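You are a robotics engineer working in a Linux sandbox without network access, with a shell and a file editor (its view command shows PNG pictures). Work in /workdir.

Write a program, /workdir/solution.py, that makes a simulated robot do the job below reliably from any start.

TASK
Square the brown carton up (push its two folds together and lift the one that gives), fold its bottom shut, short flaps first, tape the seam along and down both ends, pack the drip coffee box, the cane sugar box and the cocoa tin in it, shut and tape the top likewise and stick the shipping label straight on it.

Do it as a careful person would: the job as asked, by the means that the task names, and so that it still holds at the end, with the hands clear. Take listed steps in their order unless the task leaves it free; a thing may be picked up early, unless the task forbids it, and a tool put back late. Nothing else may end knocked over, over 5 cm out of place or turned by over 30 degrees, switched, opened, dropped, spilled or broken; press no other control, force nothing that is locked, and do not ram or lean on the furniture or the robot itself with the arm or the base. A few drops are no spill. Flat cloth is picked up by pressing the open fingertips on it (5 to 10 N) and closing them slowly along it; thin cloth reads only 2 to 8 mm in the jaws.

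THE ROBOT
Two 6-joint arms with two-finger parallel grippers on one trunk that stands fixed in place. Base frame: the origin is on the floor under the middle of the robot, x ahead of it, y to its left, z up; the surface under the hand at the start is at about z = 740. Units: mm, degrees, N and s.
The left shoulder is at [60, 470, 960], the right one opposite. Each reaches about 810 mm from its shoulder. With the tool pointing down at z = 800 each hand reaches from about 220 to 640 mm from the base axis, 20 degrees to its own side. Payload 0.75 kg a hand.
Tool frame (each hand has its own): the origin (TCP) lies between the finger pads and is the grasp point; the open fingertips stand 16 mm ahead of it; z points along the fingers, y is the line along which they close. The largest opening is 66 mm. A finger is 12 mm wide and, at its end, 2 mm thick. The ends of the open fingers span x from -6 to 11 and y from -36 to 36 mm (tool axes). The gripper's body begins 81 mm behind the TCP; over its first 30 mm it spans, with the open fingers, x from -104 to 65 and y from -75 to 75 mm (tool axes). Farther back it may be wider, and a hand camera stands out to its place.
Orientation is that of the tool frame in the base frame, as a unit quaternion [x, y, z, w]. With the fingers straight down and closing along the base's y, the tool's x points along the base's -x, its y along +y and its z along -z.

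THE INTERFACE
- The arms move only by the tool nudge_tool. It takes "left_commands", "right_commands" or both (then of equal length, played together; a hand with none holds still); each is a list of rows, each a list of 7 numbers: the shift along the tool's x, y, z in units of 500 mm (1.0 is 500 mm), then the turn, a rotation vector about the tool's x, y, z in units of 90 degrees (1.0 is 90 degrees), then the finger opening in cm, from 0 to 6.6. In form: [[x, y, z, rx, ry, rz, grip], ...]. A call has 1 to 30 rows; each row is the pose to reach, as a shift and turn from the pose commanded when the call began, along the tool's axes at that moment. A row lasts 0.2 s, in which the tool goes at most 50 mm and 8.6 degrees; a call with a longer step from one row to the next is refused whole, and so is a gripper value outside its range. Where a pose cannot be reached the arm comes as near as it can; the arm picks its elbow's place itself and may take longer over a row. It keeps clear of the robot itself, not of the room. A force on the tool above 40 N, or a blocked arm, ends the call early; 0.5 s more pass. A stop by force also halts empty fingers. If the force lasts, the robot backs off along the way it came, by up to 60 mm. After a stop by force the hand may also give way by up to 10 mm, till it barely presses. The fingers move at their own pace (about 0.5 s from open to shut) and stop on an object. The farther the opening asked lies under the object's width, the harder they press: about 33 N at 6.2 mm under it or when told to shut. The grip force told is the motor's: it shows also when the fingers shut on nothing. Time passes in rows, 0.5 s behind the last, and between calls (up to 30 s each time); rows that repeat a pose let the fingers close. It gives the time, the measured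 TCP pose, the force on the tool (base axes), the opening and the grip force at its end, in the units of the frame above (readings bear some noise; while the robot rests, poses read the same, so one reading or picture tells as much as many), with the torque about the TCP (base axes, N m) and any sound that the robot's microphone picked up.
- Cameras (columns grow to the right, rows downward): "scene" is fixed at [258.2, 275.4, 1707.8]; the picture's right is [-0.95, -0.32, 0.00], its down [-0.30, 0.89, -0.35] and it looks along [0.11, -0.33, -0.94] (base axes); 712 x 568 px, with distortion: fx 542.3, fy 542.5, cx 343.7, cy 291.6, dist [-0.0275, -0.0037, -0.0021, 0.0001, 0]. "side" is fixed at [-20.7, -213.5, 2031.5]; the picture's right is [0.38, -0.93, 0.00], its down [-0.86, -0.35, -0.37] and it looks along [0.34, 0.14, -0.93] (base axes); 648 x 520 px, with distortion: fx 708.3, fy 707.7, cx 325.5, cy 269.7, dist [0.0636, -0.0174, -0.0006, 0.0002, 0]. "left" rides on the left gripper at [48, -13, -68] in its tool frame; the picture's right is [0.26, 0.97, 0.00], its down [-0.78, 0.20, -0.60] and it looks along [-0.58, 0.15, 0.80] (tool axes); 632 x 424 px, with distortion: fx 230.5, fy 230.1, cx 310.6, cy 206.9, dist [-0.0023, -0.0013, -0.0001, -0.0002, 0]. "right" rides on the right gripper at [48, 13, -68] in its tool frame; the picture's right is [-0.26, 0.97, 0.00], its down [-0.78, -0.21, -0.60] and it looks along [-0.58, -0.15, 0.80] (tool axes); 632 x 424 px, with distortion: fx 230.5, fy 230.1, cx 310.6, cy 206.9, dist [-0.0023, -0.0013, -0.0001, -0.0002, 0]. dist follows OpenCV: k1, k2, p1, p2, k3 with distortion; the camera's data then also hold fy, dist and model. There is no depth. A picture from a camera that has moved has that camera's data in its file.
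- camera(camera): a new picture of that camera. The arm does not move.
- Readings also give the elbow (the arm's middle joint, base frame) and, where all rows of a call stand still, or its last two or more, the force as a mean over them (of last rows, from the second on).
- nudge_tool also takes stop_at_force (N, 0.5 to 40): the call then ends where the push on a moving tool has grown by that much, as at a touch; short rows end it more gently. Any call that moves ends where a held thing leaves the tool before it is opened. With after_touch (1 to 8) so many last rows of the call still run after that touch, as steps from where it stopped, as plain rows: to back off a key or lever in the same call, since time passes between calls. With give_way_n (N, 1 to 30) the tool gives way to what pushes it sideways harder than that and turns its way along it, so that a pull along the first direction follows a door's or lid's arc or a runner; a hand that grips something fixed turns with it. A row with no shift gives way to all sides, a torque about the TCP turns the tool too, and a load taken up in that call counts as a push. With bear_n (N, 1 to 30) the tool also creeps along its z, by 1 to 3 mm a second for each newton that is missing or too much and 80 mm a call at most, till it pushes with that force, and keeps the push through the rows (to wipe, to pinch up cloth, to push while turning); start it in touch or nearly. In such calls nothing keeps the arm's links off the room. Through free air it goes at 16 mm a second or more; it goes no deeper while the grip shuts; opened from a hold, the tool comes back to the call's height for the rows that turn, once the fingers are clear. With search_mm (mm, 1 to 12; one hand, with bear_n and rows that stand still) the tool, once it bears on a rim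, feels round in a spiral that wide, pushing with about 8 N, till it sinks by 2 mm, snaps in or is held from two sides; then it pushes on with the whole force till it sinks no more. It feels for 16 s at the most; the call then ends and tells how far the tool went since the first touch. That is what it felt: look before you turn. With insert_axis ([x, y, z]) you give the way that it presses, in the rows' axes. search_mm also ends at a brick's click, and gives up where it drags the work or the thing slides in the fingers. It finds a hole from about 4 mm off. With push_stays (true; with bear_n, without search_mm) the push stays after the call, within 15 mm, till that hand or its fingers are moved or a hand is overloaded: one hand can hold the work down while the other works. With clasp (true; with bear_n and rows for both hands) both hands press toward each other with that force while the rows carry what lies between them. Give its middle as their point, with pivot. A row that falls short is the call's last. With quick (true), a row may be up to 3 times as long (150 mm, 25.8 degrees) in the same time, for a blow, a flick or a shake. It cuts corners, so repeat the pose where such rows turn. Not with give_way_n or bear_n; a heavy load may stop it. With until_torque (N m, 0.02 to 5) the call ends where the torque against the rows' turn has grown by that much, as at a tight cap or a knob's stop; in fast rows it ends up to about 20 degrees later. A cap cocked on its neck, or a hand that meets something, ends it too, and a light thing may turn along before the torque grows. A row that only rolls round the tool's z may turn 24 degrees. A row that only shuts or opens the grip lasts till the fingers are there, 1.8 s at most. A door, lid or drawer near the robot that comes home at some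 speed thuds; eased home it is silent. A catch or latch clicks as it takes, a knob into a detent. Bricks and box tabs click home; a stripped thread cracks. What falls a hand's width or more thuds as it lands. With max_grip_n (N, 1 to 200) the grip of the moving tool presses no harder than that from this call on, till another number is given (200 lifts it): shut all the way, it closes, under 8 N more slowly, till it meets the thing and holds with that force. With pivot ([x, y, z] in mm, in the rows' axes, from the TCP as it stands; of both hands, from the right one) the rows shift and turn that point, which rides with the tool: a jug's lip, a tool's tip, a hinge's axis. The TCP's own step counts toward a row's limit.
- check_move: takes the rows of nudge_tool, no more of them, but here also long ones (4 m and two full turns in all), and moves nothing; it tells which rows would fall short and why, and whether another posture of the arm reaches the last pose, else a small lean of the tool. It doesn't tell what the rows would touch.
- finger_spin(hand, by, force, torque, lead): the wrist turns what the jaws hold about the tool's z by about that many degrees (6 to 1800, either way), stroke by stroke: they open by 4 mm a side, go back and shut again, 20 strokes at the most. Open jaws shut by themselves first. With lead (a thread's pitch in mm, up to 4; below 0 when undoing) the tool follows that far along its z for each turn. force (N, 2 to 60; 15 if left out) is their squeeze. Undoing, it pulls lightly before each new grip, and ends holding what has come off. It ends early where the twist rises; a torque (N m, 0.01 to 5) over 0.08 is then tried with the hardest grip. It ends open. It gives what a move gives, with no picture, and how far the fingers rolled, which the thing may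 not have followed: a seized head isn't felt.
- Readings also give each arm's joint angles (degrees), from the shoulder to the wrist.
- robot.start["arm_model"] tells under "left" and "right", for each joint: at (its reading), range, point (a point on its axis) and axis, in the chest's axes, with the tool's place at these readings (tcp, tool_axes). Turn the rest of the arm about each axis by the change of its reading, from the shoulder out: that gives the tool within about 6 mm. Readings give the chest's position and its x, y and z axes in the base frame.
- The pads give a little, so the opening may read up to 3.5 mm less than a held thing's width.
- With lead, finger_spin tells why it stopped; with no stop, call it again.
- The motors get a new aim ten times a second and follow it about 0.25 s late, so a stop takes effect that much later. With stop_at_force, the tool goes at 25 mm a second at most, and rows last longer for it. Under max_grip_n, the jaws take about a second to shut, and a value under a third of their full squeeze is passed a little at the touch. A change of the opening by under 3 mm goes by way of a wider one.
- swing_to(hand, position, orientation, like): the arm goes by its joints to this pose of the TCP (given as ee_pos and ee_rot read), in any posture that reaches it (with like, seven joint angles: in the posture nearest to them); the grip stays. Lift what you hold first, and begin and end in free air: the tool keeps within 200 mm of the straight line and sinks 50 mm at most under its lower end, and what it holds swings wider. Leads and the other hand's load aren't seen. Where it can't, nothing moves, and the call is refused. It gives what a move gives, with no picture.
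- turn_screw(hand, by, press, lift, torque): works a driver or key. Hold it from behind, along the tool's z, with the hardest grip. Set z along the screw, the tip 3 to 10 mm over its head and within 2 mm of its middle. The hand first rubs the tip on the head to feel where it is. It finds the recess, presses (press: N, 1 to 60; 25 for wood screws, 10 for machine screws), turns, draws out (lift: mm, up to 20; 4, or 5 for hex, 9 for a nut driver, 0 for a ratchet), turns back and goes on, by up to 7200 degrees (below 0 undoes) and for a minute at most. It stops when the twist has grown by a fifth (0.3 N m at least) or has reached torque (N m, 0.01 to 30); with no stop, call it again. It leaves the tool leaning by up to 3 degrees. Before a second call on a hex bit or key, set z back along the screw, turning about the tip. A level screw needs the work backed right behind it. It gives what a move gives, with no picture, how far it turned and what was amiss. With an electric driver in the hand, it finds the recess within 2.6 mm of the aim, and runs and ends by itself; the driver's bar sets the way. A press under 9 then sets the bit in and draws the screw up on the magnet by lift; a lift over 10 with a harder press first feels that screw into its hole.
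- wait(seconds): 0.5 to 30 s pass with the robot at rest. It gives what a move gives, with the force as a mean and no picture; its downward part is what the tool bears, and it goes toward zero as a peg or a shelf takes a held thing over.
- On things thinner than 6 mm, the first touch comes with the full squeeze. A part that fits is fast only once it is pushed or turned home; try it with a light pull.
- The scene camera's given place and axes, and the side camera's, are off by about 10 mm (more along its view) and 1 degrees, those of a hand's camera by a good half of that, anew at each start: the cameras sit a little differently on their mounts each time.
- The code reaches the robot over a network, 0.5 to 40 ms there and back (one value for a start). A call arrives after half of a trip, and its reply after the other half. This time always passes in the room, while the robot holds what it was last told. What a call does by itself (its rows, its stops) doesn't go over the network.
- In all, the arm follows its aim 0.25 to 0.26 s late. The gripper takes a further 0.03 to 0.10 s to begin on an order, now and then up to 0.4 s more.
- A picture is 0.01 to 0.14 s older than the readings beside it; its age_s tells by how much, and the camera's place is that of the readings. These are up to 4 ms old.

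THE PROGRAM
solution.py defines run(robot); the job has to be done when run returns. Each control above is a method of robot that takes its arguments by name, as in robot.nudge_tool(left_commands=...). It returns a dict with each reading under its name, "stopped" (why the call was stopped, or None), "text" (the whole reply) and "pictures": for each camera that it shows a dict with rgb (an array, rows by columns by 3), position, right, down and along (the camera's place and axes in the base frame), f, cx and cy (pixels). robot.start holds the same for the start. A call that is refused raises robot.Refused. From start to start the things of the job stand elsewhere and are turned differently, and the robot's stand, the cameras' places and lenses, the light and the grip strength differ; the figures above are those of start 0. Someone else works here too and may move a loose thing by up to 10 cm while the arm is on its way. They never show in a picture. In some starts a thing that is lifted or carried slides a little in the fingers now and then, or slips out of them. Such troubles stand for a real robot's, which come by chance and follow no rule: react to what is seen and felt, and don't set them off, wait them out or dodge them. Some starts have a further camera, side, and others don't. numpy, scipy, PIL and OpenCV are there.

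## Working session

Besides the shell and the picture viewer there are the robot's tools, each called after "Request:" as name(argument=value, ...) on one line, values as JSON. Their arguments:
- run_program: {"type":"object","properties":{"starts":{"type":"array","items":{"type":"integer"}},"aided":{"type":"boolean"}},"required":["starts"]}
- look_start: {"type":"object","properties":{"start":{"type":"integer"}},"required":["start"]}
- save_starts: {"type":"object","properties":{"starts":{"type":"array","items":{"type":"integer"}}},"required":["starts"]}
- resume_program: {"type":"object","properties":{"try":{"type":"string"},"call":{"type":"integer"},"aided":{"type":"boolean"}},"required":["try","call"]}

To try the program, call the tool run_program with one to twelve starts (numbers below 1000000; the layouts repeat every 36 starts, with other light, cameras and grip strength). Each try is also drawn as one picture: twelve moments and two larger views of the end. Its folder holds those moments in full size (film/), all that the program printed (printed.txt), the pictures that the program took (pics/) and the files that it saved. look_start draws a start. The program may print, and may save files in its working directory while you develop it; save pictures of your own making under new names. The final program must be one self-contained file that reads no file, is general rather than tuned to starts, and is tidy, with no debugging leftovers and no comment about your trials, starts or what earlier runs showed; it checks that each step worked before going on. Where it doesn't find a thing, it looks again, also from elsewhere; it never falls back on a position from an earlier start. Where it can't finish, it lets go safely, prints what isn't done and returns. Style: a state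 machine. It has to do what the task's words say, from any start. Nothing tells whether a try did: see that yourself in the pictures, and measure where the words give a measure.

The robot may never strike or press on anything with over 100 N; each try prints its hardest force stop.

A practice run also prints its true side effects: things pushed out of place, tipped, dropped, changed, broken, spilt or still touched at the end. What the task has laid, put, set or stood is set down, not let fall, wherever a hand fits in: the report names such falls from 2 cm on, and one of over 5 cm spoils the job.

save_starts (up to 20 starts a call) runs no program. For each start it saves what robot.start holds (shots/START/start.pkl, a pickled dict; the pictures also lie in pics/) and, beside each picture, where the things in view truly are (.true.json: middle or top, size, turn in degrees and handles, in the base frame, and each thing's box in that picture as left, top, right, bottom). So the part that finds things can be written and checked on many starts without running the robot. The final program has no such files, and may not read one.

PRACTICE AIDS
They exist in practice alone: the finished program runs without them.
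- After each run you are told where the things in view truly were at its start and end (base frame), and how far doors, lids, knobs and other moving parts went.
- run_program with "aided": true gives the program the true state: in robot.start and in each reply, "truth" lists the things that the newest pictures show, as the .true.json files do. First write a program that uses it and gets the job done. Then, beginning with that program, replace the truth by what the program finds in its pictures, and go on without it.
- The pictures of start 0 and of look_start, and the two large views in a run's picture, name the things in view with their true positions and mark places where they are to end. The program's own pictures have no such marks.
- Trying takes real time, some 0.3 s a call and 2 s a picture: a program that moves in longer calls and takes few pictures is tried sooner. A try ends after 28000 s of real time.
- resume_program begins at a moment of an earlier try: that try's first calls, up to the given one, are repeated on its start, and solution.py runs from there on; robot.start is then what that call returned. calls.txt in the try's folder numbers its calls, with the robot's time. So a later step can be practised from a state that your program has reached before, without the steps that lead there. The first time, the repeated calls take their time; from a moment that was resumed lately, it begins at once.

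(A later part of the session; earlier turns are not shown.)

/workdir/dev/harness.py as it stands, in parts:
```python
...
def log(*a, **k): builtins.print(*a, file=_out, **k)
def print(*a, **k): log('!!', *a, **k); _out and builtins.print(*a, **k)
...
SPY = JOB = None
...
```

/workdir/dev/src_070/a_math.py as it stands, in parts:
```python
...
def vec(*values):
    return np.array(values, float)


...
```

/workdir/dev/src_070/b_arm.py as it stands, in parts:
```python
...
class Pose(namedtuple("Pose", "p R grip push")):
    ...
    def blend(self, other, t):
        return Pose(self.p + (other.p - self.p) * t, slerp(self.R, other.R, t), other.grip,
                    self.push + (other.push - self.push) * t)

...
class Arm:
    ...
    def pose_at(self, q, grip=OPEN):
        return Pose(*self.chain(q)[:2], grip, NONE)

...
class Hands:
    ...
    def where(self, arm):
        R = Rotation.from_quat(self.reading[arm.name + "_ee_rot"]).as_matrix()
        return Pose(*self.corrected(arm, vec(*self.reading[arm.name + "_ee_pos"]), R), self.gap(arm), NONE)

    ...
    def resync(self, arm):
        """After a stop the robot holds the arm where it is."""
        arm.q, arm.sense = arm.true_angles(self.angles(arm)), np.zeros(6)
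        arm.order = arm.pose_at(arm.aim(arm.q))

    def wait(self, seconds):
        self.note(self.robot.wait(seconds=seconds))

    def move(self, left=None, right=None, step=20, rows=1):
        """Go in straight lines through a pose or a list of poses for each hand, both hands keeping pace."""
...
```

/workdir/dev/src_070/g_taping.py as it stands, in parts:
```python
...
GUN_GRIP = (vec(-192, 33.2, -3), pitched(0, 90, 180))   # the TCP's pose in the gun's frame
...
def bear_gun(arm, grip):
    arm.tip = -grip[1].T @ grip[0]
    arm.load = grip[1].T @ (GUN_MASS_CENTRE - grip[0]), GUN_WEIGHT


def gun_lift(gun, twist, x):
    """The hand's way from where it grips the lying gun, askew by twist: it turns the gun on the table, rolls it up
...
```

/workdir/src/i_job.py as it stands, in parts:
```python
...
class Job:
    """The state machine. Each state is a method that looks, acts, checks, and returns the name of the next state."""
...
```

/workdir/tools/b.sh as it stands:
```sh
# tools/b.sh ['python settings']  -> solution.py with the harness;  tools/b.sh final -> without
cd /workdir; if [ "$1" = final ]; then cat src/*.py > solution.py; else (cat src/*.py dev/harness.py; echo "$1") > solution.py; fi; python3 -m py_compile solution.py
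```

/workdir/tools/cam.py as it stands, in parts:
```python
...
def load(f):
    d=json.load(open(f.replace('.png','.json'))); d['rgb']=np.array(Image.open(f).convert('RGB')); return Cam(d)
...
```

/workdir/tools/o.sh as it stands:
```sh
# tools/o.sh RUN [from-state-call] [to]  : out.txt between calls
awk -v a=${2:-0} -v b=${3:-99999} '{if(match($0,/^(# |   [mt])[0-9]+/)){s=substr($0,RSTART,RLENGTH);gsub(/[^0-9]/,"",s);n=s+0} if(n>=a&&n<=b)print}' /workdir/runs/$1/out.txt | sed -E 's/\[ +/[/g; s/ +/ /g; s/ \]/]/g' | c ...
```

```bash
cd /workdir; W=130 tools/o.sh 070_start32 608 634;  W=130 tools/o.sh 070_start21 506 545 | grep -v find
```

```text
 m608 r [306 77 802] e[1 0 3] F[-3 -2 -1] g22 
 t608 true 121 -49 v 4 psi 32 est 120 -45 want 120 -48 30 -4 0 gap 21.7
 m609 r [307 77 799] e[2 1 6] F[-2 3 -2] g22 
 t609 true 120 -53 v 6 psi 33 est 120 -48 want 120 -54 30 -4 0 gap 21.7
 m610 r [305 74 792] e[1 -2 0] F[-3 10 -8] g22 
 t610 true 120 -58 v 3 psi 38 est 120 -55 want 120 -54 36 -4 0 gap 22.0 snap rip
 m611 r [305 74 793] e[0 -2 0] F[-1 10 -8] g22 
 t611 true 120 -56 v 2 psi 44 est 120 -55 want 120 -54 42 -4 0 gap 22.1
 m612 r [305 74 793] e[0 -2 1] F[-3 10 -8] g22 
 t612 true 123 -56 v 1 psi 50 est 119 -53 want 120 -54 48 -4 0 gap 22.1 snap
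 m613 r [278 108 802] e[-2 1 3] F[0 -6 -2] g22 
 t613 true 166 -48 v 3 psi 51 est 163 -45 want 160 -48 48 0 0 gap 22.1
 m615 r [486 -156 907] e[1 -3 0] F[-5 -1 -3] g22 
 t615 true -174 61 v -1 psi 121 est -176 58 want -170 60 120 0 0 gap 21.5
 m616 r [530 -443 867] e[1 -1 1] F[5 0 -5] g22 
 STOP 617 in row 15 (right hand): the held thing left the tool; the commanded pose is now the measured
 m617 r [481 -284 879] e[-1 0 0] F[-1 -1 -4] g0 
!! tape: stopped in row 15 (right hand): the held thing left the tool; the commanded pose is now the measured one
 m618 l [433 39 953] e[0 2 -1] F[0 0 -3] g0 
# 622 check_gun t=980 real=1747
 m624 r [159 -447 959] e[-2 0 -1] F[3 2 2] g66 
 find [626] red q 0.71 [538.3 -371.7 -75.7] 0.6s
 find [630] red q 0.00 [396.6 -581.4 25.] 0.4s
 find [630] red q 0.82 [609.4 -477.3 117.6] 0.4s
 = pose on edge [609.4 -477.3] 118 true [601.0, -488.0, 772.0] 120.0 90
 enter 630 right room 14 option [1] [9 8 103 0 54 0]
 m634 r [596 -343 931] e[0 0 1] F[1 0 -2] g0 
# 634 check_gun t=1001 real=1774
 m506 r [305 73 794] e[3 -1 3] F[-1 -7 -1] g23 
 t506 true 121 -59 v -7 psi 33 est 119 -52 want 120 -54 30 -4 0 gap 22.9
 m507 r [303 71 791] e[1 -2 0] F[-4 12 -8] g23 
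 t507 true 120 -60 v -10 psi 39 est 120 -55 want 120 -54 36 -4 0 gap 23.1
 m508 r [303 71 790] e[0 -1 -1] F[-2 11 -8] g23 
 t508 true 121 -59 v -10 psi 44 est 120 -56 want 120 -54 42 -4 0 gap 23.2
 m509 r [303 72 790] e[-1 -1 -1] F[-2 10 -8] g23 D45 
 t509 true 124 -59 v -8 psi 50 est 121 -55 want 120 -54 48 -4 0 gap 23.3 snap
 m510 r [277 105 800] e[-2 1 3] F[0 -9 -2] g23 
 t510 true 165 -47 v -9 psi 51 est 163 -45 want 160 -48 48 0 0 gap 23.3
 m512 r [492 -154 907] e[2 -3 2] F[-5 0 -4] g22 
 t512 true -191 52 v 18 psi 116 est -193 49 want -170 60 120 0 0 gap 21.8
 m513 r [526 -444 864] e[-2 -1 0] F[5 0 -5] g22 
 STOP 514 in row 15 (right hand): the held thing left the tool; the commanded pose is now the measured
 m514 r [480 -282 876] e[0 0 1] F[-1 -1 -3] g0 
!! tape: stopped in row 15 (right hand): the held thing left the tool; the commanded pose is now the measured one
 m515 l [429 43 951] e[1 1 -1] F[-1 1 -3] g0 
# 519 check_gun t=843 real=1546
 m521 r [117 -430 959] e[-3 1 0] F[1 1 0] g66 
 = pose on edge [478.9 -477.6] 85 true [478.0, -487.0, 772.0] 86.0 90
 enter 523 right room 14 option [0] [19 8 102 0 70 0]
 m526 r [540 -359 932] e[0 -1 2] F[-1 0 -2] g0 
# 526 check_gun t=858 real=1563
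 m528 r [336 -404 1010] e[-1 0 -2] F[2 0 0] g66 
 = pose hub up [576.9 -494.1] 65 true [576.0, -503.0, 769.0] 66.0 0
 enter 530 right room 14 option [0] [-7 38 77 0 66 -72]
 m533 r [559 -535 753] e[-1 -3 0] F[0 -1 1] g50 
 m534 r [558 -535 752] e[-1 -3 -1] F[-2 0 4] g22 
 m537 r [313 -484 755] e[2 -3 0] F[-3 0 2] g22 
 m538 r [313 -483 754] e[1 -2 -1] F[-2 1 1] g50 
 m539 r [311 -481 874] e[0 0 -1] F[1 0 -3] g50 
# 539 check_gun t=888 real=1601
 m541 r [311 -463 1012] e[0 0 0] F[-1 -1 -4] g66 
 = pose hub up [359.3 -485.2] -4 true [353.0, -488.0, 769.0] -4.0 0
# 543 check_tape t=892 real=1608
 m545 l [280 109 1084] e[-2 0 0] F[-2 3 -1] g66 
 = carton [377.5 -15.6 -50.6] flaps [90 90 90 85] err [0.5 3.9] -0.2 z 792 
 = tape 16 16 19 58 50 51 52 51 50 49 49 49 26 26 21
```

```bash
cd /workdir; grep -B2 "right hand): the held thing left" runs/0[4-7]*/out.txt | grep -v '^--' | grep -v '!!' | sed -E 's/ +/ /g; s/runs.//; s/out.txt//' | cut -c1-120 | head -60; cat tools/slips.py | head -30
```

```text
057_start14/- m428 l [368 45 869] e[1 0 4] F[2 3 2] g66 r [389 -71 869] e[0 2 5] F[-6 -4 8] g66 btf=46 ftf=43 ltf=96 rtf
057_start14/- m429 l [362 42 861] e[ 0 -3 3] F[ 5 1 10] g49 r [390 -71 862] e[-3 3 3] F[-8 -4 10] g49 btf=57 ftf=57 ltf=
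057_start14/: STOP 430 in row 3 (right hand): the held thing left the tool; the commanded pose is now the measured 
057_start14/: STOP 431 in row 2 (right hand): the held thing left the tool; the commanded pose is now the measured 
057_start22/- t369 true -178 50 v -10 psi 119 est -172 61 want -170 60 120 0 0 gap 21.7
057_start22/- m370 r [ 528 -434 878] e[ 0 -1 1] F[ 0 -2 -1] g22 lw=87
057_start22/: STOP 371 in row 16 (right hand): the held thing left the tool; the commanded pose is now the measured
057_start22/- m371 r [ 478 -281 916] e[0 0 1] F[-1 -1 -4] g0 lw=87
058_start7/- t525 true -205 -21 v 15 psi 104 est -183 60 want -170 60 120 0 0 gap 23.1
058_start7/- SOUND 526 thud
058_start7/: STOP 526 in row 4 (right hand): the held thing left the tool; the commanded pose is now the measured 
058_start7/- m526 r [ 512 -221 902] e[-1 0 0] F[-5 0 -1] g0 
058_start8/- m418 l [369 44 869] e[2 0 5] F[3 6 3] g66 r [385 -72 869] e[-1 3 4] F[-6 -5 8] g65 btf=47 ftf=42 ltf=96 rtf
058_start8/- m419 l [362 41 862] e[ 1 -2 4] F[ 5 -3 8] g49 r [386 -72 861] e[-4 5 3] F[-7 -1 9] g49 btf=57 ftf=56 ltf=96
058_start8/: STOP 420 in row 3 (right hand): the held thing left the tool; the commanded pose is now the measured 
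060_start11/- m281 r [ 533 -442 873] e[ 0 -1 1] F[ 0 0 -1] g22 
060_start11/- m282 r [ 475 -280 918] e[-2 -2 3] F[ 1 0 -1] g25 
060_start11/: STOP 283 in row 3 (right hand): the held thing left the tool; the commanded pose is now the measured 
060_start11/- m283 r [ 468 -468 880] e[0 0 0] F[ 0 1 -4] g0 
060_start13/- SOUND 273 thud
060_start13/- m273 r [ 529 -442 878] e[ 6 -3 9] F[ 1 -1 2] g23 
060_start13/: STOP 274 in row 4 (right hand): the held thing left the tool; the commanded pose is now the measured 
060_start13/- m274 r [ 523 -431 867] e[-1 1 0] F[ 0 1 -4] g0 
060_start15/- m415 l [379 55 863] e[5 0 7] F[3 1 2] g66 r [370 -90 865] e[2 1 8] F[-2 -3 1] g66 btf=12 ftf=16 ltf=98 rtf
060_start15/- m416 l [366 39 871] e[ 3 -1 6] F[5 3 3] g66 r [386 -78 869] e[4 1 5] F[-6 -5 6] g66 btf=42 ftf=44 ltf=96 r
060_start15/: STOP 417 in row 3 (right hand): the held thing left the tool; the commanded pose is now the measured 
064_start13/-gun 62 [474.0, -562.0, 927.0] 20.0 104 [[446.0, -554.0, 1017.0]]
064_start13/-gun 63 [453.0, -554.0, 883.0] 33.0 112 [[417.0, -558.0, 971.0]]
064_start13/: STOP 64 in row 8 (right hand): the held thing left the tool; the commanded pose is now the measured 
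070_start21/- t512 true -191 52 v 18 psi 116 est -193 49 want -170 60 120 0 0 gap 21.8
070_start21/- m513 r [ 526 -444 864] e[-2 -1 0] F[ 5 0 -5] g22 
070_start21/: STOP 514 in row 15 (right hand): the held thing left the tool; the commanded pose is now the measured
070_start21/- m514 r [ 480 -282 876] e[0 0 1] F[-1 -1 -3] g0 
070_start32/- t615 true -174 61 v -1 psi 121 est -176 58 want -170 60 120 0 0 gap 21.5
070_start32/- m616 r [ 530 -443 867] e[ 1 -1 1] F[ 5 0 -5] g22 
070_start32/: STOP 617 in row 15 (right hand): the held thing left the tool; the commanded pose is now the measured
070_start32/- m617 r [ 481 -284 879] e[-1 0 0] F[-1 -1 -4] g0 
import sys,glob,pickle,numpy as np
from scipy.spatial.transform import Rotation
np.set_printoptions(precision=0,suppress=True,linewidth=170)
for d in sorted(sum((glob.glob(f'/workdir/runs/{r}_start*') for r in sys.argv[1:]),[])):
    try: L=pickle.load(open(d+'/log.pkl','rb'))[0]
    except Exception: continue
    last={}; out=[]; F=[]
    for k,name,r in L:
        t=r.get('truth') or []; t=t['things'] if isinstance(t,dict) else t
        if 'right_ee_pos' not in r: continue
        for x in t:
            n=x['name']
            if n not in ('red tape gun','drip coffee box','cane sugar box','cocoa tin','shipping label'): continue
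            a='right' if 'gun' in n else 'left'
            R=Rotation.from_quat(r[a+'_ee_rot']).as_matrix(); p=np.array(r[a+'_ee_pos'])
            loc=R.T@((x['handles'][0] if 'gun' in n else x['centre'])-p)
            held=r[a+'_gripper_force']>10 and np.linalg.norm(loc)<130 and (r[a+'_finger_gap']>10 or 'label' in n)
            if held and 'gun' in n: F.append(r[a+'_gripper_force'])
            if held and n in last and np.linalg.norm(loc-last[n][1])>(9 if 'gun' in n else 5) and 'label' not in n: out.append(f"{k} {n.split()[-2]} {last[n][1]}->{loc} t={r['time']:.0f}")
            if held: last[n]=(k,loc)
            else: last.pop(n,None)
    print(d.split('/')[-1],'grip %.0f'%np.median(F) if F else '',*out[:8],sep='\n    ')
```

```bash
cd /workdir; cat > dev/t_low.py <<'E'
import sys,glob,pickle,re,numpy as np
from scipy.spatial.transform import Rotation
np.set_printoptions(precision=0,suppress=True,linewidth=170)
for d in sorted(glob.glob('runs/070_start*')+glob.glob('runs/060_start1[13]')+['runs/057_start22']):
    L=pickle.load(open(d+'/log.pkl','rb'))[0]; D={k:r for k,_,r in L}
    def st(k):
        r=D[k]; t=r.get('truth') or []; t=t['things'] if isinstance(t,dict) else t
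        g=[x for x in t if 'gun' in x['name']]
        if 'right_ee_rot' not in r: return '?'
        R=Rotation.from_quat(r['right_ee_rot']).as_matrix(); p=np.array(r['right_ee_pos'])
        s='gap %.1f F%.0f'%(r['right_finger_gap'],r['right_gripper_force'])
        if g: c,h=R.T@(g[0]['centre']-p),R.T@(g[0]['handles'][0]-p); s+=f' h{h} c{c}'
        return s
    for m in re.finditer(r't(\d+) .*want -170 60 120',open(d+'/out.txt').read()):
        k=int(m[1]); print(d[5:],k,'|',st(k+1),'|',st(k+2))
E
python3 dev/t_low.py | sed -E 's/\. +/ /g; s/\[ +/[/g'
```

```text
057_start22 249 | gap 21.7 F32 h[26 7 -5.] c[120 -11 -12.] | gap 21.7 F32 h[37 2 -6.] c[130 -16 -16.]
057_start22 369 | gap 21.7 F32 h[-51 6 -5.] c[43 -9 -0.] | gap 0.0 F25 h[76 28 33.] c[138 -42 50.]
060_start11 280 | gap 21.5 F32 h[-45 4 -6.] c[49 -10 2.] | gap 24.8 F30 h[4 0 26.] c[89 -34 55.]
060_start11 530 | gap 21.7 F32 h[-34 4 -16.] c[58 -10 3.] | gap 21.7 F31 h[-26 0 -15.] c[65 -15 1.]
060_start13 272 | gap 22.6 F0 | gap 0.1 F14
060_start13 521 | gap 21.8 F21 h[-32 2 -9.] c[62 -12 1.] | gap 21.8 F21 h[-31 -3 -11.] c[63 -19 1.]
070_start20 287 | gap 21.8 F20 h[-37 -3 -13.] c[56 -20 -3.] | gap 21.8 F20 h[-36 3 -13.] c[56 -16 -2.]
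070_start20 540 | gap 21.6 F20 h[-36 -3 -14.] c[57 -20 -2.] | gap 21.6 F20 h[-35 2 -14.] c[58 -16 -2.]
070_start21 268 | gap 21.7 F33 h[-37 -17 -13.] c[57 -26 -0.] | gap 21.7 F33 h[-52 -5 -14.] c[42 -15 4.]
070_start21 512 | gap 21.8 F33 h[-34 -17 -14.] c[59 -26 1.] | gap 0.2 F26
070_start23 269 | gap 22.0 F33 h[-51 5 -23.] c[41 -13 -11.] | gap 22.0 F33 h[-35 7 -20.] c[58 -11 -13.]
070_start23 512 | gap 21.7 F33 h[-47 5 -27.] c[45 -13 -7.] | gap 21.7 F33 h[-31 7 -23.] c[61 -11 -9.]
070_start26 336 | gap 21.4 F23 h[-43 23 -14.] c[50 6 2.] | gap 21.4 F23 h[-18 2 -10.] c[76 -17 -3.]
070_start26 588 | gap 21.8 F22 h[-40 23 -9.] c[53 6 -0.] | gap 21.8 F22 h[-14 2 -7.] c[79 -17 -6.]
070_start30 260 | gap 21.5 F33 h[-38 23 -10.] c[54 -3 -0.] | gap 21.5 F33 h[-22 1 -8.] c[69 -26 -3.]
070_start30 507 | gap 22.0 F33 h[-39 23 -7.] c[53 -4 -2.] | gap 22.0 F33 h[-22 2 -5.] c[69 -25 -5.]
070_start31 266 | gap 21.6 F32 h[-50 4 -18.] c[44 -12 -7.] | gap 21.6 F33 h[-38 3 -15.] c[56 -13 -8.]
070_start31 545 | gap 21.7 F33 h[-48 3 -21.] c[44 -12 -5.] | gap 21.7 F33 h[-37 3 -19.] c[56 -13 -7.]
070_start32 352 | gap 21.6 F33 h[-48 2 -18.] c[44 -17 -5.] | gap 21.6 F32 h[-38 6 -15.] c[54 -15 -7.]
070_start32 615 | gap 21.5 F33 h[-46 4 4.] c[46 -17 6.] | gap 0.0 F22
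070_start34 273 | gap 21.6 F29 h[-26 -3 -2.] c[67 -21 8.] | gap 21.6 F30 h[-34 -3 -3.] c[59 -22 10.]
070_start34 398 | gap 21.5 F29 h[-24 -4 -9.] c[68 -21 9.] | gap 21.5 F29 h[-31 -3 -10.] c[59 -22 12.]
070_start34 648 | gap 22.0 F29 h[-27 -2 -9.] c[66 -21 4.] | gap 22.0 F29 h[-35 -3 -10.] c[57 -22 7.]
070_start36 260 | gap 21.7 F33 h[-39 -15 -14.] c[55 -25 -1.] | gap 21.7 F33 h[-50 -3 -16.] c[43 -14 1.]
070_start36 505 | gap 21.8 F33 h[-40 -15 -14.] c[54 -26 -4.] | gap 21.8 F32 h[-51 -3 -16.] c[42 -14 -1.]
070_start38 273 | gap 22.0 F23 h[-20 22 -2.] c[73 4 11.] | gap 22.0 F23 h[-12 -8 -2.] c[80 -29 8.]
070_start38 530 | gap 21.5 F23 h[-18 21 -5.] c[73 5 16.] | gap 21.5 F23 h[-10 -9 -5.] c[80 -30 13.]
070_start38 656 | gap 21.5 F23 h[-25 21 -6.] c[67 4 13.] | gap 21.5 F23 h[-18 -9 -6.] c[73 -30 10.]
070_start39 261 | gap 21.5 F28 h[-47 -4 -21.] c[47 -11 -6.] | gap 21.5 F28 h[-37 1 -19.] c[56 -7 -7.]
070_start39 506 | gap 22.0 F28 h[-45 -3 -21.] c[48 -11 -6.] | gap 22.0 F28 h[-37 2 -19.] c[58 -6 -6.]
```

```bash
cd /workdir; W=130 tools/o.sh 070_start21 268 275; ls runs/070_start21/state_4*; cat > dev/e_low.py <<'E'
def gun_truth():
    g = SPY.T['red tape gun']; c, h = vec(*g['centre']), vec(*g['handles'][0]); p = JOB.hands.where(JOB.hands.right); r = JOB.hands.reading
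    log('gun', SPY.n, c, 'in hand', p.R.T @ (h - p.p), p.R.T @ (c - h), 'gap %.1f' % p.grip, r['right_gripper_force'], r['right_contact_force'], 'g', p.R.T @ -Z * 10)
def low(s):
    h = s.hands; h.wait(.5)
    for a in h.arms: h.resync(a); a.goal = a.pose_at(a.q, 0)
    bear_gun(h.right, GUN_GRIP); h.right.holding = 'gun'; gun_truth()
    way = gun_lift(s.scene.gun, 0, 520)[::-1]
    for t in np.linspace(0, 1, 9): h.move(right=way[0].blend(way[1], t), step=15); gun_truth()
    for p in way[2:6]: h.move(right=p); gun_truth()
Job.low = low
E
```

```text
 m268 r [479 -201 979] e[0 0 2] F[-5 0 -5] g22 
 t268 true -195 45 v 19 psi 114 est -192 46 want -170 60 120 0 0 gap 21.7
 m269 r [520 -440 868] e[-1 0 -1] F[1 0 -1] g22 
 m270 r [466 -277 916] e[-1 0 -1] F[2 0 -1] g22 
 m272 r [400 -484 747] e[5 1 3] F[5 1 -2] g22 
 m273 r [399 -487 747] e[3 -1 2] F[3 0 -2] g46 
 m274 r [398 -487 877] e[2 -2 3] F[0 -1 -3] g46 
 m275 l [421 -22 997] e[-1 0 5] F[2 -1 -2] g0 
# 275 check_gun t=445 real=808
runs/070_start21/state_424.pkl
runs/070_start21/state_433.pkl
runs/070_start21/state_440.pkl
runs/070_start21/state_46.pkl
```

```bash
cd /workdir; tools/b.sh "$(cat dev/e_low.py)
STATE='low'
RESUME=('070_start21',440)"
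```

```text
(no output)
```

Request:
resume_program(try="070_start21", call=513, aided=true)

```text
start 21: the program ran to its end; ended at 869 s after 30 calls; force stops 0; side effects: none; picture: runs/071_start21/film.png
truly, at the start (base frame, mm): brown carton middle [391.0, -134.0, 742.0], turned -76.0 degrees; drip coffee box middle [390.0, 65.0, 761.0], turned -169.0 degrees; brown carton inside top [348.0, -145.0, 818.0], turned -76.0 degrees; cane sugar box middle [319.0, 227.0, 755.0], turned 66.0 degrees; cocoa tin middle [460.0, 199.0, 760.0], turned 177.0 degrees; shipping label middle [569.0, 246.0, 815.0], turned -103.0 degrees; brown carton left bottom flap middle [301.0, -126.0, 748.0], turned to 0.0 degrees (shut 90.0, open 0.0); brown carton left wall middle [384.0, -105.0, 748.0], turned to 2.0 degrees (shut 90.0, open 0.0); label feeder middle [601.0, 239.0, 777.0], turned -103.0 degrees; brown carton front bottom flap middle [305.0, -156.0, 742.0], turned to 0.0 degrees (shut 90.0, open 0.0); brown carton left top flap middle [466.0, -84.0, 748.0], turned to 0.0 degrees (shut 90.0, open 0.0); brown carton front top flap middle [477.0, -112.0, 742.0], turned to 0.0 degrees (shut 90.0, open 0.0); brown carton back bottom flap middle [343.0, -301.0, 751.0], turned to 0.0 degrees (shut 90.0, open 0.0); brown carton back wall middle [429.0, -279.0, 751.0], turned to 178.0 degrees (shut 90.0, open 0.0); brown carton right bottom flap middle [354.0, -330.0, 744.0], turned to -0.0 degrees (shut 90.0, open 0.0); brown carton right wall middle [436.0, -309.0, 744.0], turned to 2.0 degrees (shut 90.0, open 0.0)
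truly, at the end (base frame, mm): brown carton middle [436.0, 29.0, 792.0], turned -50.0 degrees; drip coffee box middle [349.0, 11.0, 768.0], turned 130.0 degrees; brown carton inside top [377.0, -20.0, 748.0], turned -50.0 degrees; cane sugar box middle [349.0, 14.0, 804.0], turned 130.0 degrees; cocoa tin middle [410.0, -61.0, 767.0], turned 137.0 degrees; shipping label middle [569.0, 246.0, 815.0], turned -103.0 degrees; red tape gun middle [481.0, -281.0, 827.0], turned 70.0 degrees
truly, parts that move: brown carton left bottom flap turns from 90 (shut) to 0 (open) degrees: 0 at the start, 0 to 124.6 on the way, 89.7 at the end; brown carton left wall turns from 90 (shut) to 0 (open) degrees: 2 at the start, 2 to 135 on the way, 89.9 at the end; brown carton front bottom flap turns from 90 (shut) to 0 (open) degrees: 0 at the start, 0 to 90.3 on the way, 90 at the end; brown carton left top flap turns from 90 (shut) to 0 (open) degrees: 0 at the start, -53.8 to 104.3 on the way, 89.9 at the end; brown carton front top flap turns from 90 (shut) to 0 (open) degrees: 0 at the start, -51.4 to 90.3 on the way, 90.3 at the end; brown carton back bottom flap turns from 90 (shut) to 0 (open) degrees: 0 at the start, 0 to 90.3 on the way, 90 at the end; brown carton back wall turns from 90 (shut) to 0 (open) degrees: 178 at the start, 45 to 178 on the way, 90.1 at the end; brown carton right bottom flap turns from 90 (shut) to 0 (open) degrees: -0 at the start, -0 to 106.2 on the way, 89.7 at the end
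low: stopped in row 2 (right hand): the held thing left the tool; the commanded pose is now the measured one
Not done: taping the top, the label
```

```bash
cd /workdir; grep -v '   m' runs/071_start21/out.txt | sed -E 's/ +/ /g' | cut -c1-150 | head -30; W=150 tools/o.sh 070_start27 60 88 | head -30
```

```text
# 440 low t=830 real=1338
gun 441 [ 519. -494. 1004.] in hand [-35.8 -5.3 -14.9] [ 93. -15.9 16.3] gap 21.6 32.6 [5.3, 0.7, -5.8] g [10. -0. 0.]
gun 442 [ 521. -491. 1010.] in hand [-35.5 -5. -14.9] [ 92.4 -16. 15.9] gap 21.6 33.4 [-2.3, -0.2, -5.3] g [10. 0. -0.2]
gun 443 [ 511. -480. 990.] in hand [-35.7 -5.1 -14.1] [ 91.5 -16.2 15.5] gap 21.6 32.7 [1.2, 0.5, -1.9] g [ 9.8 -1.9 0.1]
gun 444 [ 503. -469. 967.] in hand [-36.5 -5.2 -14.1] [ 92.1 -16.1 15.9] gap 21.6 33.2 [0.7, -0.6, -1.2] g [ 9.3 -3.7 0.4]
gun 445 [ 493. -458. 948.] in hand [-37.6 -4.8 -14.8] [ 92. -16.4 15.9] gap 21.6 33.6 [0.2, -0.3, -1.5] g [ 8.3 -5.5 0.8]
gun 446 [ 485. -448. 929.] in hand [-38. -5.3 -14.2] [ 92.3 -16.5 15.4] gap 21.6 33.2 [0.2, 0.2, -0.6] g [ 7.1 -6.9 1.3]
gun 447 [ 485. -448. 929.] in hand [-44.9 19.4 -11.3] [ 86.7 -34.5 17.8] gap 29.9 0.1 [0.8, 0.8, 2.8] g [ 5.5 -8.2 1.6]
 STOP 448 in row 2 (right hand): the held thing left the tool; the commanded pose is now the measured 
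!! low: stopped in row 2 (right hand): the held thing left the tool; the commanded pose is now the measured one
# 453 low t=847 real=1370
gun 454 [ 481. -281. 827.] in hand [232.6 108.7 207.2] [53.7 45.7 63.9] gap 0.0 26.4 [1.5, 1.1, 1.6] g [8.2 0.1 5.8]
gun 455 [ 481. -281. 827.] in hand [157.8 146.6 -58. ] [80.8 48.1 15. ] gap 0.0 25.5 [0.6, 0.8, 1.7] g [10. 0.1 -0.2]
gun 456 [ 481. -281. 827.] in hand [164.2 113.6 -49.3] [88.4 31.1 16.7] gap 0.0 25.5 [-0.1, -1.1, 2.0] g [ 9.8 -1.9 0.1]
gun 457 [ 481. -281. 827.] in hand [163.6 87.3 -41. ] [92.3 13.9 18.5] gap 0.0 26.0 [0.5, -1.4, 2.2] g [ 9.2 -3.8 0.5]
gun 458 [ 481. -281. 827.] in hand [160.2 64. -31. ] [92.6 -4. 21.4] gap 0.0 25.3 [0.9, -0.3, 2.2] g [ 8.3 -5.5 1. ]
gun 459 [ 481. -281. 827.] in hand [155. 47.5 -24. ] [ 89.6 -21. 24.1] gap 0.0 25.6 [0.5, -0.8, 1.9] g [ 7. -7. 1.3]
gun 460 [ 481. -281. 827.] in hand [147.8 36.2 -15.8] [ 83.1 -36.7 28.3] gap 0.0 25.6 [-0.1, 0.6, 1.9] g [ 5.5 -8.1 1.8]
gun 461 [ 481. -281. 827.] in hand [145.6 27.5 -10.1] [ 73.7 -51.3 31.5] gap 0.0 25.4 [1.0, 0.7, 2.8] g [ 3.8 -9. 2.2]
gun 462 [ 481. -281. 827.] in hand [143.9 21. -3.1] [ 61. -63.7 35.7] gap 0.0 25.7 [1.6, 0.3, 2.7] g [ 1.9 -9.5 2.6]
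gun 463 [ 481. -281. 827.] in hand [145.2 16.1 2.1] [ 46.7 -72.9 39.6] gap 0.0 25.6 [1.4, 0.7, 1.9] g [-0.1 -9.6 2.9]
gun 464 [ 481. -281. 827.] in hand [145.6 75.8 -4.7] [ 46.1 -73.2 39.6] gap 0.0 25.3 [-1.8, 1.2, 2.5] g [-0.1 -9.6 2.9]
gun 465 [ 481. -281. 827.] in hand [147.3 72.1 -23.4] [ 46.4 -68.7 46.7] gap 0.0 25.5 [-1.8, -0.7, -2.7] g [-0.1 -9.2 3.9]
gun 466 [ 481. -281. 827.] in hand [147.3 66.8 -38.2] [ 46.4 -63.4 53.7] gap 0.0 25.9 [-2.0, 0.5, -3.7] g [-0.1 -8.7 4.9]
gun 467 [ 481. -281. 827.] in hand [146.3 60.6 -53.7] [ 46.5 -57.5 59.9] gap 0.0 25.8 [-1.0, 0.8, -3.3] g [-0.1 -8.2 5.7]
!! Not done: taping the top, the label
# 470 end t=869 real=1395
 m62 l [326 90 781] e[1 0 1] F[0 0 2] g62 
 m63 l [326 89 758] e[1 0 2] F[0 0 1] g62 
 m64 l [327 90 757] e[1 1 1] F[-1 1 3] g41 
 m65 l [339 356 859] e[-1 1 -2] F[3 -2 -3] g41 
 m66 l [340 356 841] e[0 1 0] F[-2 2 0] g41 
 m67 l [339 358 756] e[-1 3 0] F[0 0 2] g41 
 m68 l [338 358 754] e[-2 3 -2] F[-1 1 2] g52 
 m69 l [339 354 860] e[-1 -1 -1] F[4 0 0] g66 
# 69 clear_table t=93 real=164
 enter 69 left room 14 option [1] [51 26 86 -13 56 47]
 m71 l [408 100 827] e[0 1 0] F[-4 4 0] g66 
 find [73] red q 0.99 [432.1 95.8 0.4] 0.0s
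 find [73] red q 0.64 [427.2 96.9 80.] 0.2s
 = cocoa tin [432.1 95.8] err [-5.9 4.8] 0
 m74 l [432 96 791] e[0 0 1] F[-4 6 2] g66 
 m75 l [433 97 766] e[1 1 0] F[1 0 2] g66 
 m76 l [433 98 765] e[1 2 -1] F[-1 -1 5] g52 
 m77 l [459 357 870] e[-1 2 -1] F[4 -1 -3] g52 
 m78 l [460 356 852] e[0 1 1] F[-4 0 -1] g52 
 m79 l [459 359 766] e[-1 4 0] F[1 0 2] g52 
 m80 l [459 358 765] e[-1 3 -1] F[-1 0 2] g64 
 m81 l [460 354 870] e[0 -1 -1] F[5 0 -1] g64 
# 81 clear_table t=118 real=221
# 81 lay_out t=118 real=221
 find [85] card q 0.96 [408.1 -220.7 -72.9] 0.1s
 = flat [408.1 -220.7 -72.9] err [-7.6 2.1 0.3]
 enter 85 right room 14 option [0] [35 19 106 2 45 -11]
 m87 r [408 -223 761] e[0 -2 -1] F[0 0 1] g66 
 m88 r [354 -113 763] e[-1 2 1] F[1 1 -3] g66 
```

View /workdir/runs/070_start27/see_0096.jpg

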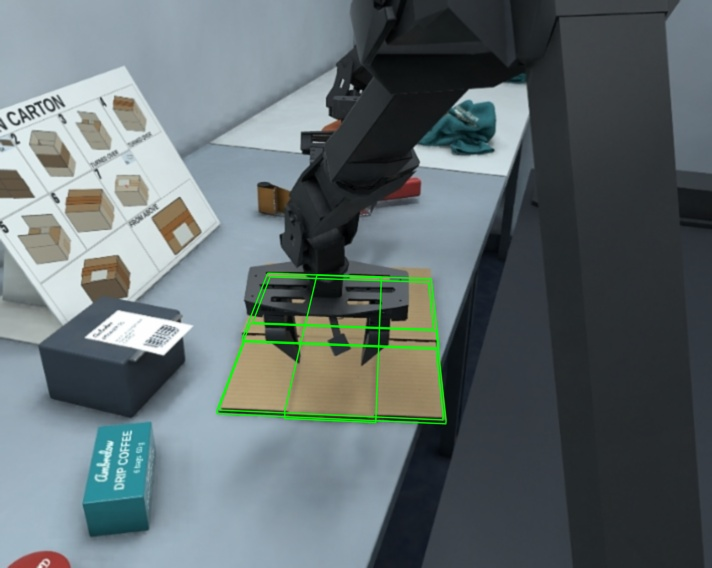

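```bash
cd /workdir; for d in runs/070_start* runs/060_start*; do echo "${d#runs/} $(awk '/# [0-9]+ square/{f=1} f&&/^   m/{n++; if(n==2){print; exit}}' $d/out.txt | sed -E 's/\[ +/[/g; s/ +/ /g' | cut -c1-110)"; done; grep "  cal" runs/070_start27/out.txt runs/070_start23/out.txt | sed -E 's/ +/ /g'; W=130 tools/o.sh 070_start32 634 650
```

```text
070_start20  m127 l [372 76 743] e[-4 1 9] F[-15 19 26] g0 r [423 -316 742] e[3 0 8] F[-8 -6 17] g0 
070_start21  m110 l [362 96 741] e[-3 0 7] F[-12 14 20] g0 r [431 -293 742] e[2 -1 8] F[-11 -6 18] g0 
070_start23  m111 l [375 71 741] e[-5 -2 7] F[-12 14 18] g0 r [414 -320 741] e[1 -1 7] F[-11 -5 20] g0 
070_start26  m157 l [350 76 743] e[-4 -1 9] F[-10 14 22] g0 r [417 -312 740] e[2 0 6] F[-9 -6 17] g0 
070_start27  m98 l [311 70 747] e[0 0 0] F[0 -2 0] g0 r [417 -311 741] e[0 0 1] F[1 -2 4] g0 
070_start30  m103 l [369 76 740] e[-3 -1 6] F[-8 11 14] g0 r [414 -315 742] e[2 0 8] F[-10 -6 20] g0 
070_start31  m106 l [381 96 741] e[-2 -2 7] F[-10 13 17] g0 r [403 -297 741] e[2 -1 7] F[-11 -6 19] g0 
070_start32  m127 l [338 72 743] e[-2 0 9] F[-9 16 23] g0 r [442 -310 741] e[3 -1 7] F[-9 -4 14] g0 
070_start34  m118 l [330 72 743] e[-1 0 9] F[-9 15 22] g0 r [427 -311 741] e[2 -1 7] F[-9 -4 18] g0 
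070_start36  m97 l [373 78 742] e[-3 -2 8] F[-9 12 19] g0 r [406 -314 740] e[1 -1 6] F[-9 -4 15] g0 
070_start38  m115 l [308 45 743] e[-2 0 9] F[-8 18 24] g0 r [409 -337 740] e[2 0 6] F[-9 -3 17] g0 
070_start39  m102 l [378 76 741] e[-2 -1 7] F[-8 11 14] g0 r [400 -317 740] e[1 0 6] F[-9 -5 18] g0 
060_start0  m98 l [385 73 742] e[-2 -2 8] F[-9 12 16] g0 r [405 -320 741] e[1 -1 7] F[-10 -4 19] g0 
060_start11  m121 l [329 46 741] e[-3 0 7] F[-9 14 17] g0 r [409 -341 741] e[3 0 7] F[-9 -3 17] g0 
060_start13  m109 l [373 80 740] e[-2 -2 6] F[-8 12 14] g0 r [413 -312 741] e[2 -2 7] F[-10 -5 22] g0 
060_start15  m114 l [373 75 744] e[-3 1 10] F[-12 19 25] g0 r [402 -320 741] e[3 -1 7] F[-11 -6 23] g0 
060_start16  m114 l [344 73 741] e[0 -2 7] F[-8 12 16] g0 r [441 -309 740] e[2 -1 6] F[-8 -3 12] g0 
060_start17  m97 l [394 47 742] e[-2 -2 8] F[-8 10 14] g0 r [388 -346 741] e[3 -1 7] F[-9 -4 20] g0 
060_start19  m116 l [376 97 741] e[-2 -1 7] F[-7 10 17] g0 r [414 -295 740] e[1 -1 6] F[-8 -4 15] g0 
060_start24  m126 l [315 34 742] e[-2 -2 8] F[-8 13 17] g0 r [404 -349 740] e[3 0 6] F[-7 -3 17] g0 
060_start25  m116 l [371 79 744] e[-2 0 10] F[-14 17 23] g0 r [407 -314 741] e[1 0 7] F[-11 -5 19] g0 
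060_start28  m130 l [326 70 742] e[-2 0 8] F[-9 14 21] g0 r [453 -306 741] e[4 -1 7] F[-6 -2 11] g0 
060_start35  m117 l [349 73 742] e[-2 -1 8] F[-10 13 18] g0 r [441 -311 740] e[4 0 6] F[-8 -3 14] g0 
060_start9  m112 l [373 79 742] e[-3 1 8] F[-11 17 22] g0 r [405 -317 741] e[2 -3 7] F[-11 -6 20] g0 
runs/070_start27/out.txt: cal left [-1.3 -2. 1.2 3.8 2.9 2.2] [ 2.7 -10.7 -7.5 0. -0.5 0.1]
runs/070_start27/out.txt: cal right [-0.5 -0.2 -0.3 2.1 2.6 0.7] [-7.3 -1.7 0.4 -0.1 -0.4 -0.4]
runs/070_start23/out.txt: cal left [-0.8 -0.5 0.4 0.7 -1.1 1.1] [ 4.7 -0.8 1.6 0.2 0.4 -0.2]
runs/070_start23/out.txt: cal right [ 0.8 -0.2 -0.2 -0.7 -3.4 0.1] [-0.8 4.2 0.3 -0. -0. 0.1]
 m634 r [596 -343 931] e[0 0 1] F[1 0 -2] g0 
# 634 check_gun t=1001 real=1774
 m636 r [418 -415 1012] e[0 -1 0] F[4 1 1] g66 
 find [638] red q 0.83 [687.5 -446.4 96.2] 0.3s
 = pose hub up [687.5 -446.4] 96 true [682.0, -460.0, 769.0] 97.0 0
 enter 638 right room -inf option [] None
!! check_gun: the right arm has no room for this
# 639 check_gun t=1007 real=1782
 find [642] red q 0.93 [688.9 -445.9 96.7] 0.1s
 = pose hub up [688.9 -445.9] 97 true [682.0, -460.0, 769.0] 97.0 0
 enter 642 right room -inf option [] None
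!! check_gun: the right arm has no room for this
# 643 check_gun t=1011 real=1787
 find [646] red q 0.92 [689.3 -446.1 96.6] 0.1s
 = pose hub up [689.3 -446.1] 97 true [682.0, -460.0, 769.0] 97.0 0
 enter 646 right room -inf option [] None
!! check_gun: the right arm has no room for this
# 647 check_gun t=1015 real=1794
 find [650] red q 0.92 [689.1 -446.2 96.7] 0.1s
 = pose hub up [689.1 -446.2] 97 true [682.0, -460.0, 769.0] 97.0 0
 enter 650 right room -inf option [] None
!! check_gun: the right arm has no room for this
```

```bash
cd /workdir && wc -l src/*.py && cat tools/b.sh && grep -n "def " src/f_folding.py src/g_taping.py src/b_arm.py
```

```text
   122 src/a_math.py
   393 src/b_arm.py
   216 src/c_vision.py
   144 src/d_shapes.py
   136 src/e_eyes.py
   217 src/f_folding.py
   300 src/g_taping.py
   127 src/h_goods.py
   673 src/i_job.py
  2328 total
# tools/b.sh ['python settings']  -> solution.py with the harness;  tools/b.sh final -> without
cd /workdir; if [ "$1" = final ]; then cat src/*.py > solution.py; else (cat src/*.py dev/harness.py; echo "$1") > solution.py; fi; python3 -m py_compile solution.py
src/f_folding.py:3:def drag_flat(hands, start, end):
src/f_folding.py:11:    def path(pitch):
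src/f_folding.py:12:        def on(k, height, push=NONE):
src/f_folding.py:26:def spring_open(hands, flat, arrived):
src/f_folding.py:31:    def at_folds(left_u, left_z, right_u, right_z, push=0):
src/f_folding.py:52:def bend_over(hands, crease, heading, start):
src/f_folding.py:57:    def squeeze(angle, lift, left_pitch, right_pitch, push):
src/f_folding.py:83:def clasp_path(arm, keys, roll):
src/f_folding.py:96:def clasp_and_carry(hands, options, arrived):
src/f_folding.py:114:def both_ends(hands, box, script, arrived):
src/f_folding.py:119:        def pose(point, pitch, roll, grip, push=NONE, tip=TIP, arm=arm, heading=heading):
src/f_folding.py:134:def splay_flaps(hands, box, flaps, arrived):
src/f_folding.py:136:    def script(pose, end, flip):
src/f_folding.py:137:        def bend(out, half, pitches, leaning):
src/f_folding.py:138:            def on(angle, off=0):
src/f_folding.py:158:def fold_flaps(hands, box, flaps, deepest, arrived):
src/f_folding.py:163:    def script(pose, end, flip):
src/f_folding.py:166:        def short(angle, off=0):
src/f_folding.py:173:        def inner(u, z, roll, down=0, inward=0, v=25):
src/f_folding.py:177:        def pinch(u, inner_v, angle, radius, down, inward):
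src/f_folding.py:185:        def long(angle, off=0):
src/f_folding.py:209:def hold_shut(hands, box):
src/g_taping.py:11:def with_gun(roller, axes, grip, push=NONE):
src/g_taping.py:15:def bear_gun(arm, grip):
src/g_taping.py:20:def gun_lift(gun, twist, x):
src/g_taping.py:34:def tip_gun_over(hands, gun):
src/g_taping.py:44:def grip_handle(hands):
src/g_taping.py:51:def rehang_gun(hands, gun, home, hub_down):
src/g_taping.py:53:    def path(roll, pitch, rounds):
src/g_taping.py:54:        def hand(point, heading, pitch, grip=0):
src/g_taping.py:82:def measure_grip(eyes, grip, spread):
src/g_taping.py:89:    def likeness(x):
src/g_taping.py:107:    def __init__(self, eyes, box, grip, bare):
src/g_taping.py:118:    def held(self):
src/g_taping.py:124:    def look(self):
src/g_taping.py:129:    def pose(self, key):
src/g_taping.py:137:    def place(self):
src/g_taping.py:141:    def go(self, *keys, step=10):
src/g_taping.py:154:    def felt(self, axis, value):
src/g_taping.py:162:    def settle(self, axis, key):
src/g_taping.py:169:    def roll_to_edge(self, axis, sense, keys, expected):
src/g_taping.py:186:    def on_end(self, height, away=0, push=0):
src/g_taping.py:190:    def on_top(self, along, up=0, press=5):
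src/g_taping.py:193:    def up_the_end(self):
src/g_taping.py:210:    def blame_the_grip(self):
src/g_taping.py:215:    def land(self, along):
src/g_taping.py:225:    def step_on_top(self, along):
src/g_taping.py:237:    def roll_on_top(self, goal):
src/g_taping.py:249:    def along_the_seam(self):
src/g_taping.py:251:        def pin(u, v, z, pitch, heading=self.box.heading - 58, press=0):
src/g_taping.py:262:    def down_the_end(self):
src/g_taping.py:264:        def on_wall(height, push=4, lean=24):
src/g_taping.py:267:        def roll(*heights):
src/g_taping.py:292:    def leave(self):
src/b_arm.py:29:    def shifted(self, shift):
src/b_arm.py:32:    def opened(self, grip):
src/b_arm.py:35:    def pushing(self, push):
src/b_arm.py:38:    def blend(self, other, t):
src/b_arm.py:42:    def steps_to(self, other, mm, degrees):
src/b_arm.py:46:    def row_to(self, other):
src/b_arm.py:51:    def outline(self):
src/b_arm.py:57:def pitched(heading, pitch, roll=0.0):
src/b_arm.py:68:    def __init__(self, name, sign):
src/b_arm.py:80:    def state(self):
src/b_arm.py:84:    def state(self, state):
src/b_arm.py:87:    def pose(self, point, pitch, heading=None, roll=0.0, grip=OPEN, push=NONE, tip=TIP):
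src/b_arm.py:95:    def chain(self, q):
src/b_arm.py:111:    def pose_at(self, q, grip=OPEN):
src/b_arm.py:114:    def spare_reach(self, pose):
src/b_arm.py:117:    def postures(self, pose):
src/b_arm.py:135:    def posture_near(self, pose, q):
src/b_arm.py:145:    def sag(self, q):
src/b_arm.py:152:    def true_angles(self, read):
src/b_arm.py:155:    def aim(self, q, push=NONE):
src/b_arm.py:165:    def advance(self, pose):
src/b_arm.py:172:    def room(self, path, q, blocks):
src/b_arm.py:197:    def __init__(self, robot):
src/b_arm.py:206:    def note(self, reply):
src/b_arm.py:211:    def other(self, arm):
src/b_arm.py:214:    def angles(self, arm):
src/b_arm.py:217:    def gap(self, arm):
src/b_arm.py:220:    def corrected(self, arm, p, R):
src/b_arm.py:227:    def where(self, arm):
src/b_arm.py:231:    def tip(self, arm):
src/b_arm.py:235:    def lag(self, arm):
src/b_arm.py:239:    def resync(self, arm):
src/b_arm.py:244:    def wait(self, seconds):
src/b_arm.py:247:    def move(self, left=None, right=None, step=20, rows=1):
src/b_arm.py:262:    def rows_for(todo):
src/b_arm.py:278:    def play(self, todo):
src/b_arm.py:303:    def after_stop(self, why, rest):
src/b_arm.py:313:    def halt(self, why):
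src/b_arm.py:320:    def move_one(self, arm, path, **pace):
src/b_arm.py:323:    def grip(self, arm, opening, rows=4):
src/b_arm.py:326:    def swing(self, arm, q, splits=2):
src/b_arm.py:344:    def clearance(self, arm, q):
src/b_arm.py:351:    def travel(self, arm, q):
src/b_arm.py:353:        def spare(route):
src/b_arm.py:357:        def lifted(w, pan):
src/b_arm.py:368:    def rest(self, arm):
src/b_arm.py:372:    def plan(self, arm, paths, touching=("carton",)):
src/b_arm.py:385:    def enter(self, arm, paths, touching=("carton",)):
```

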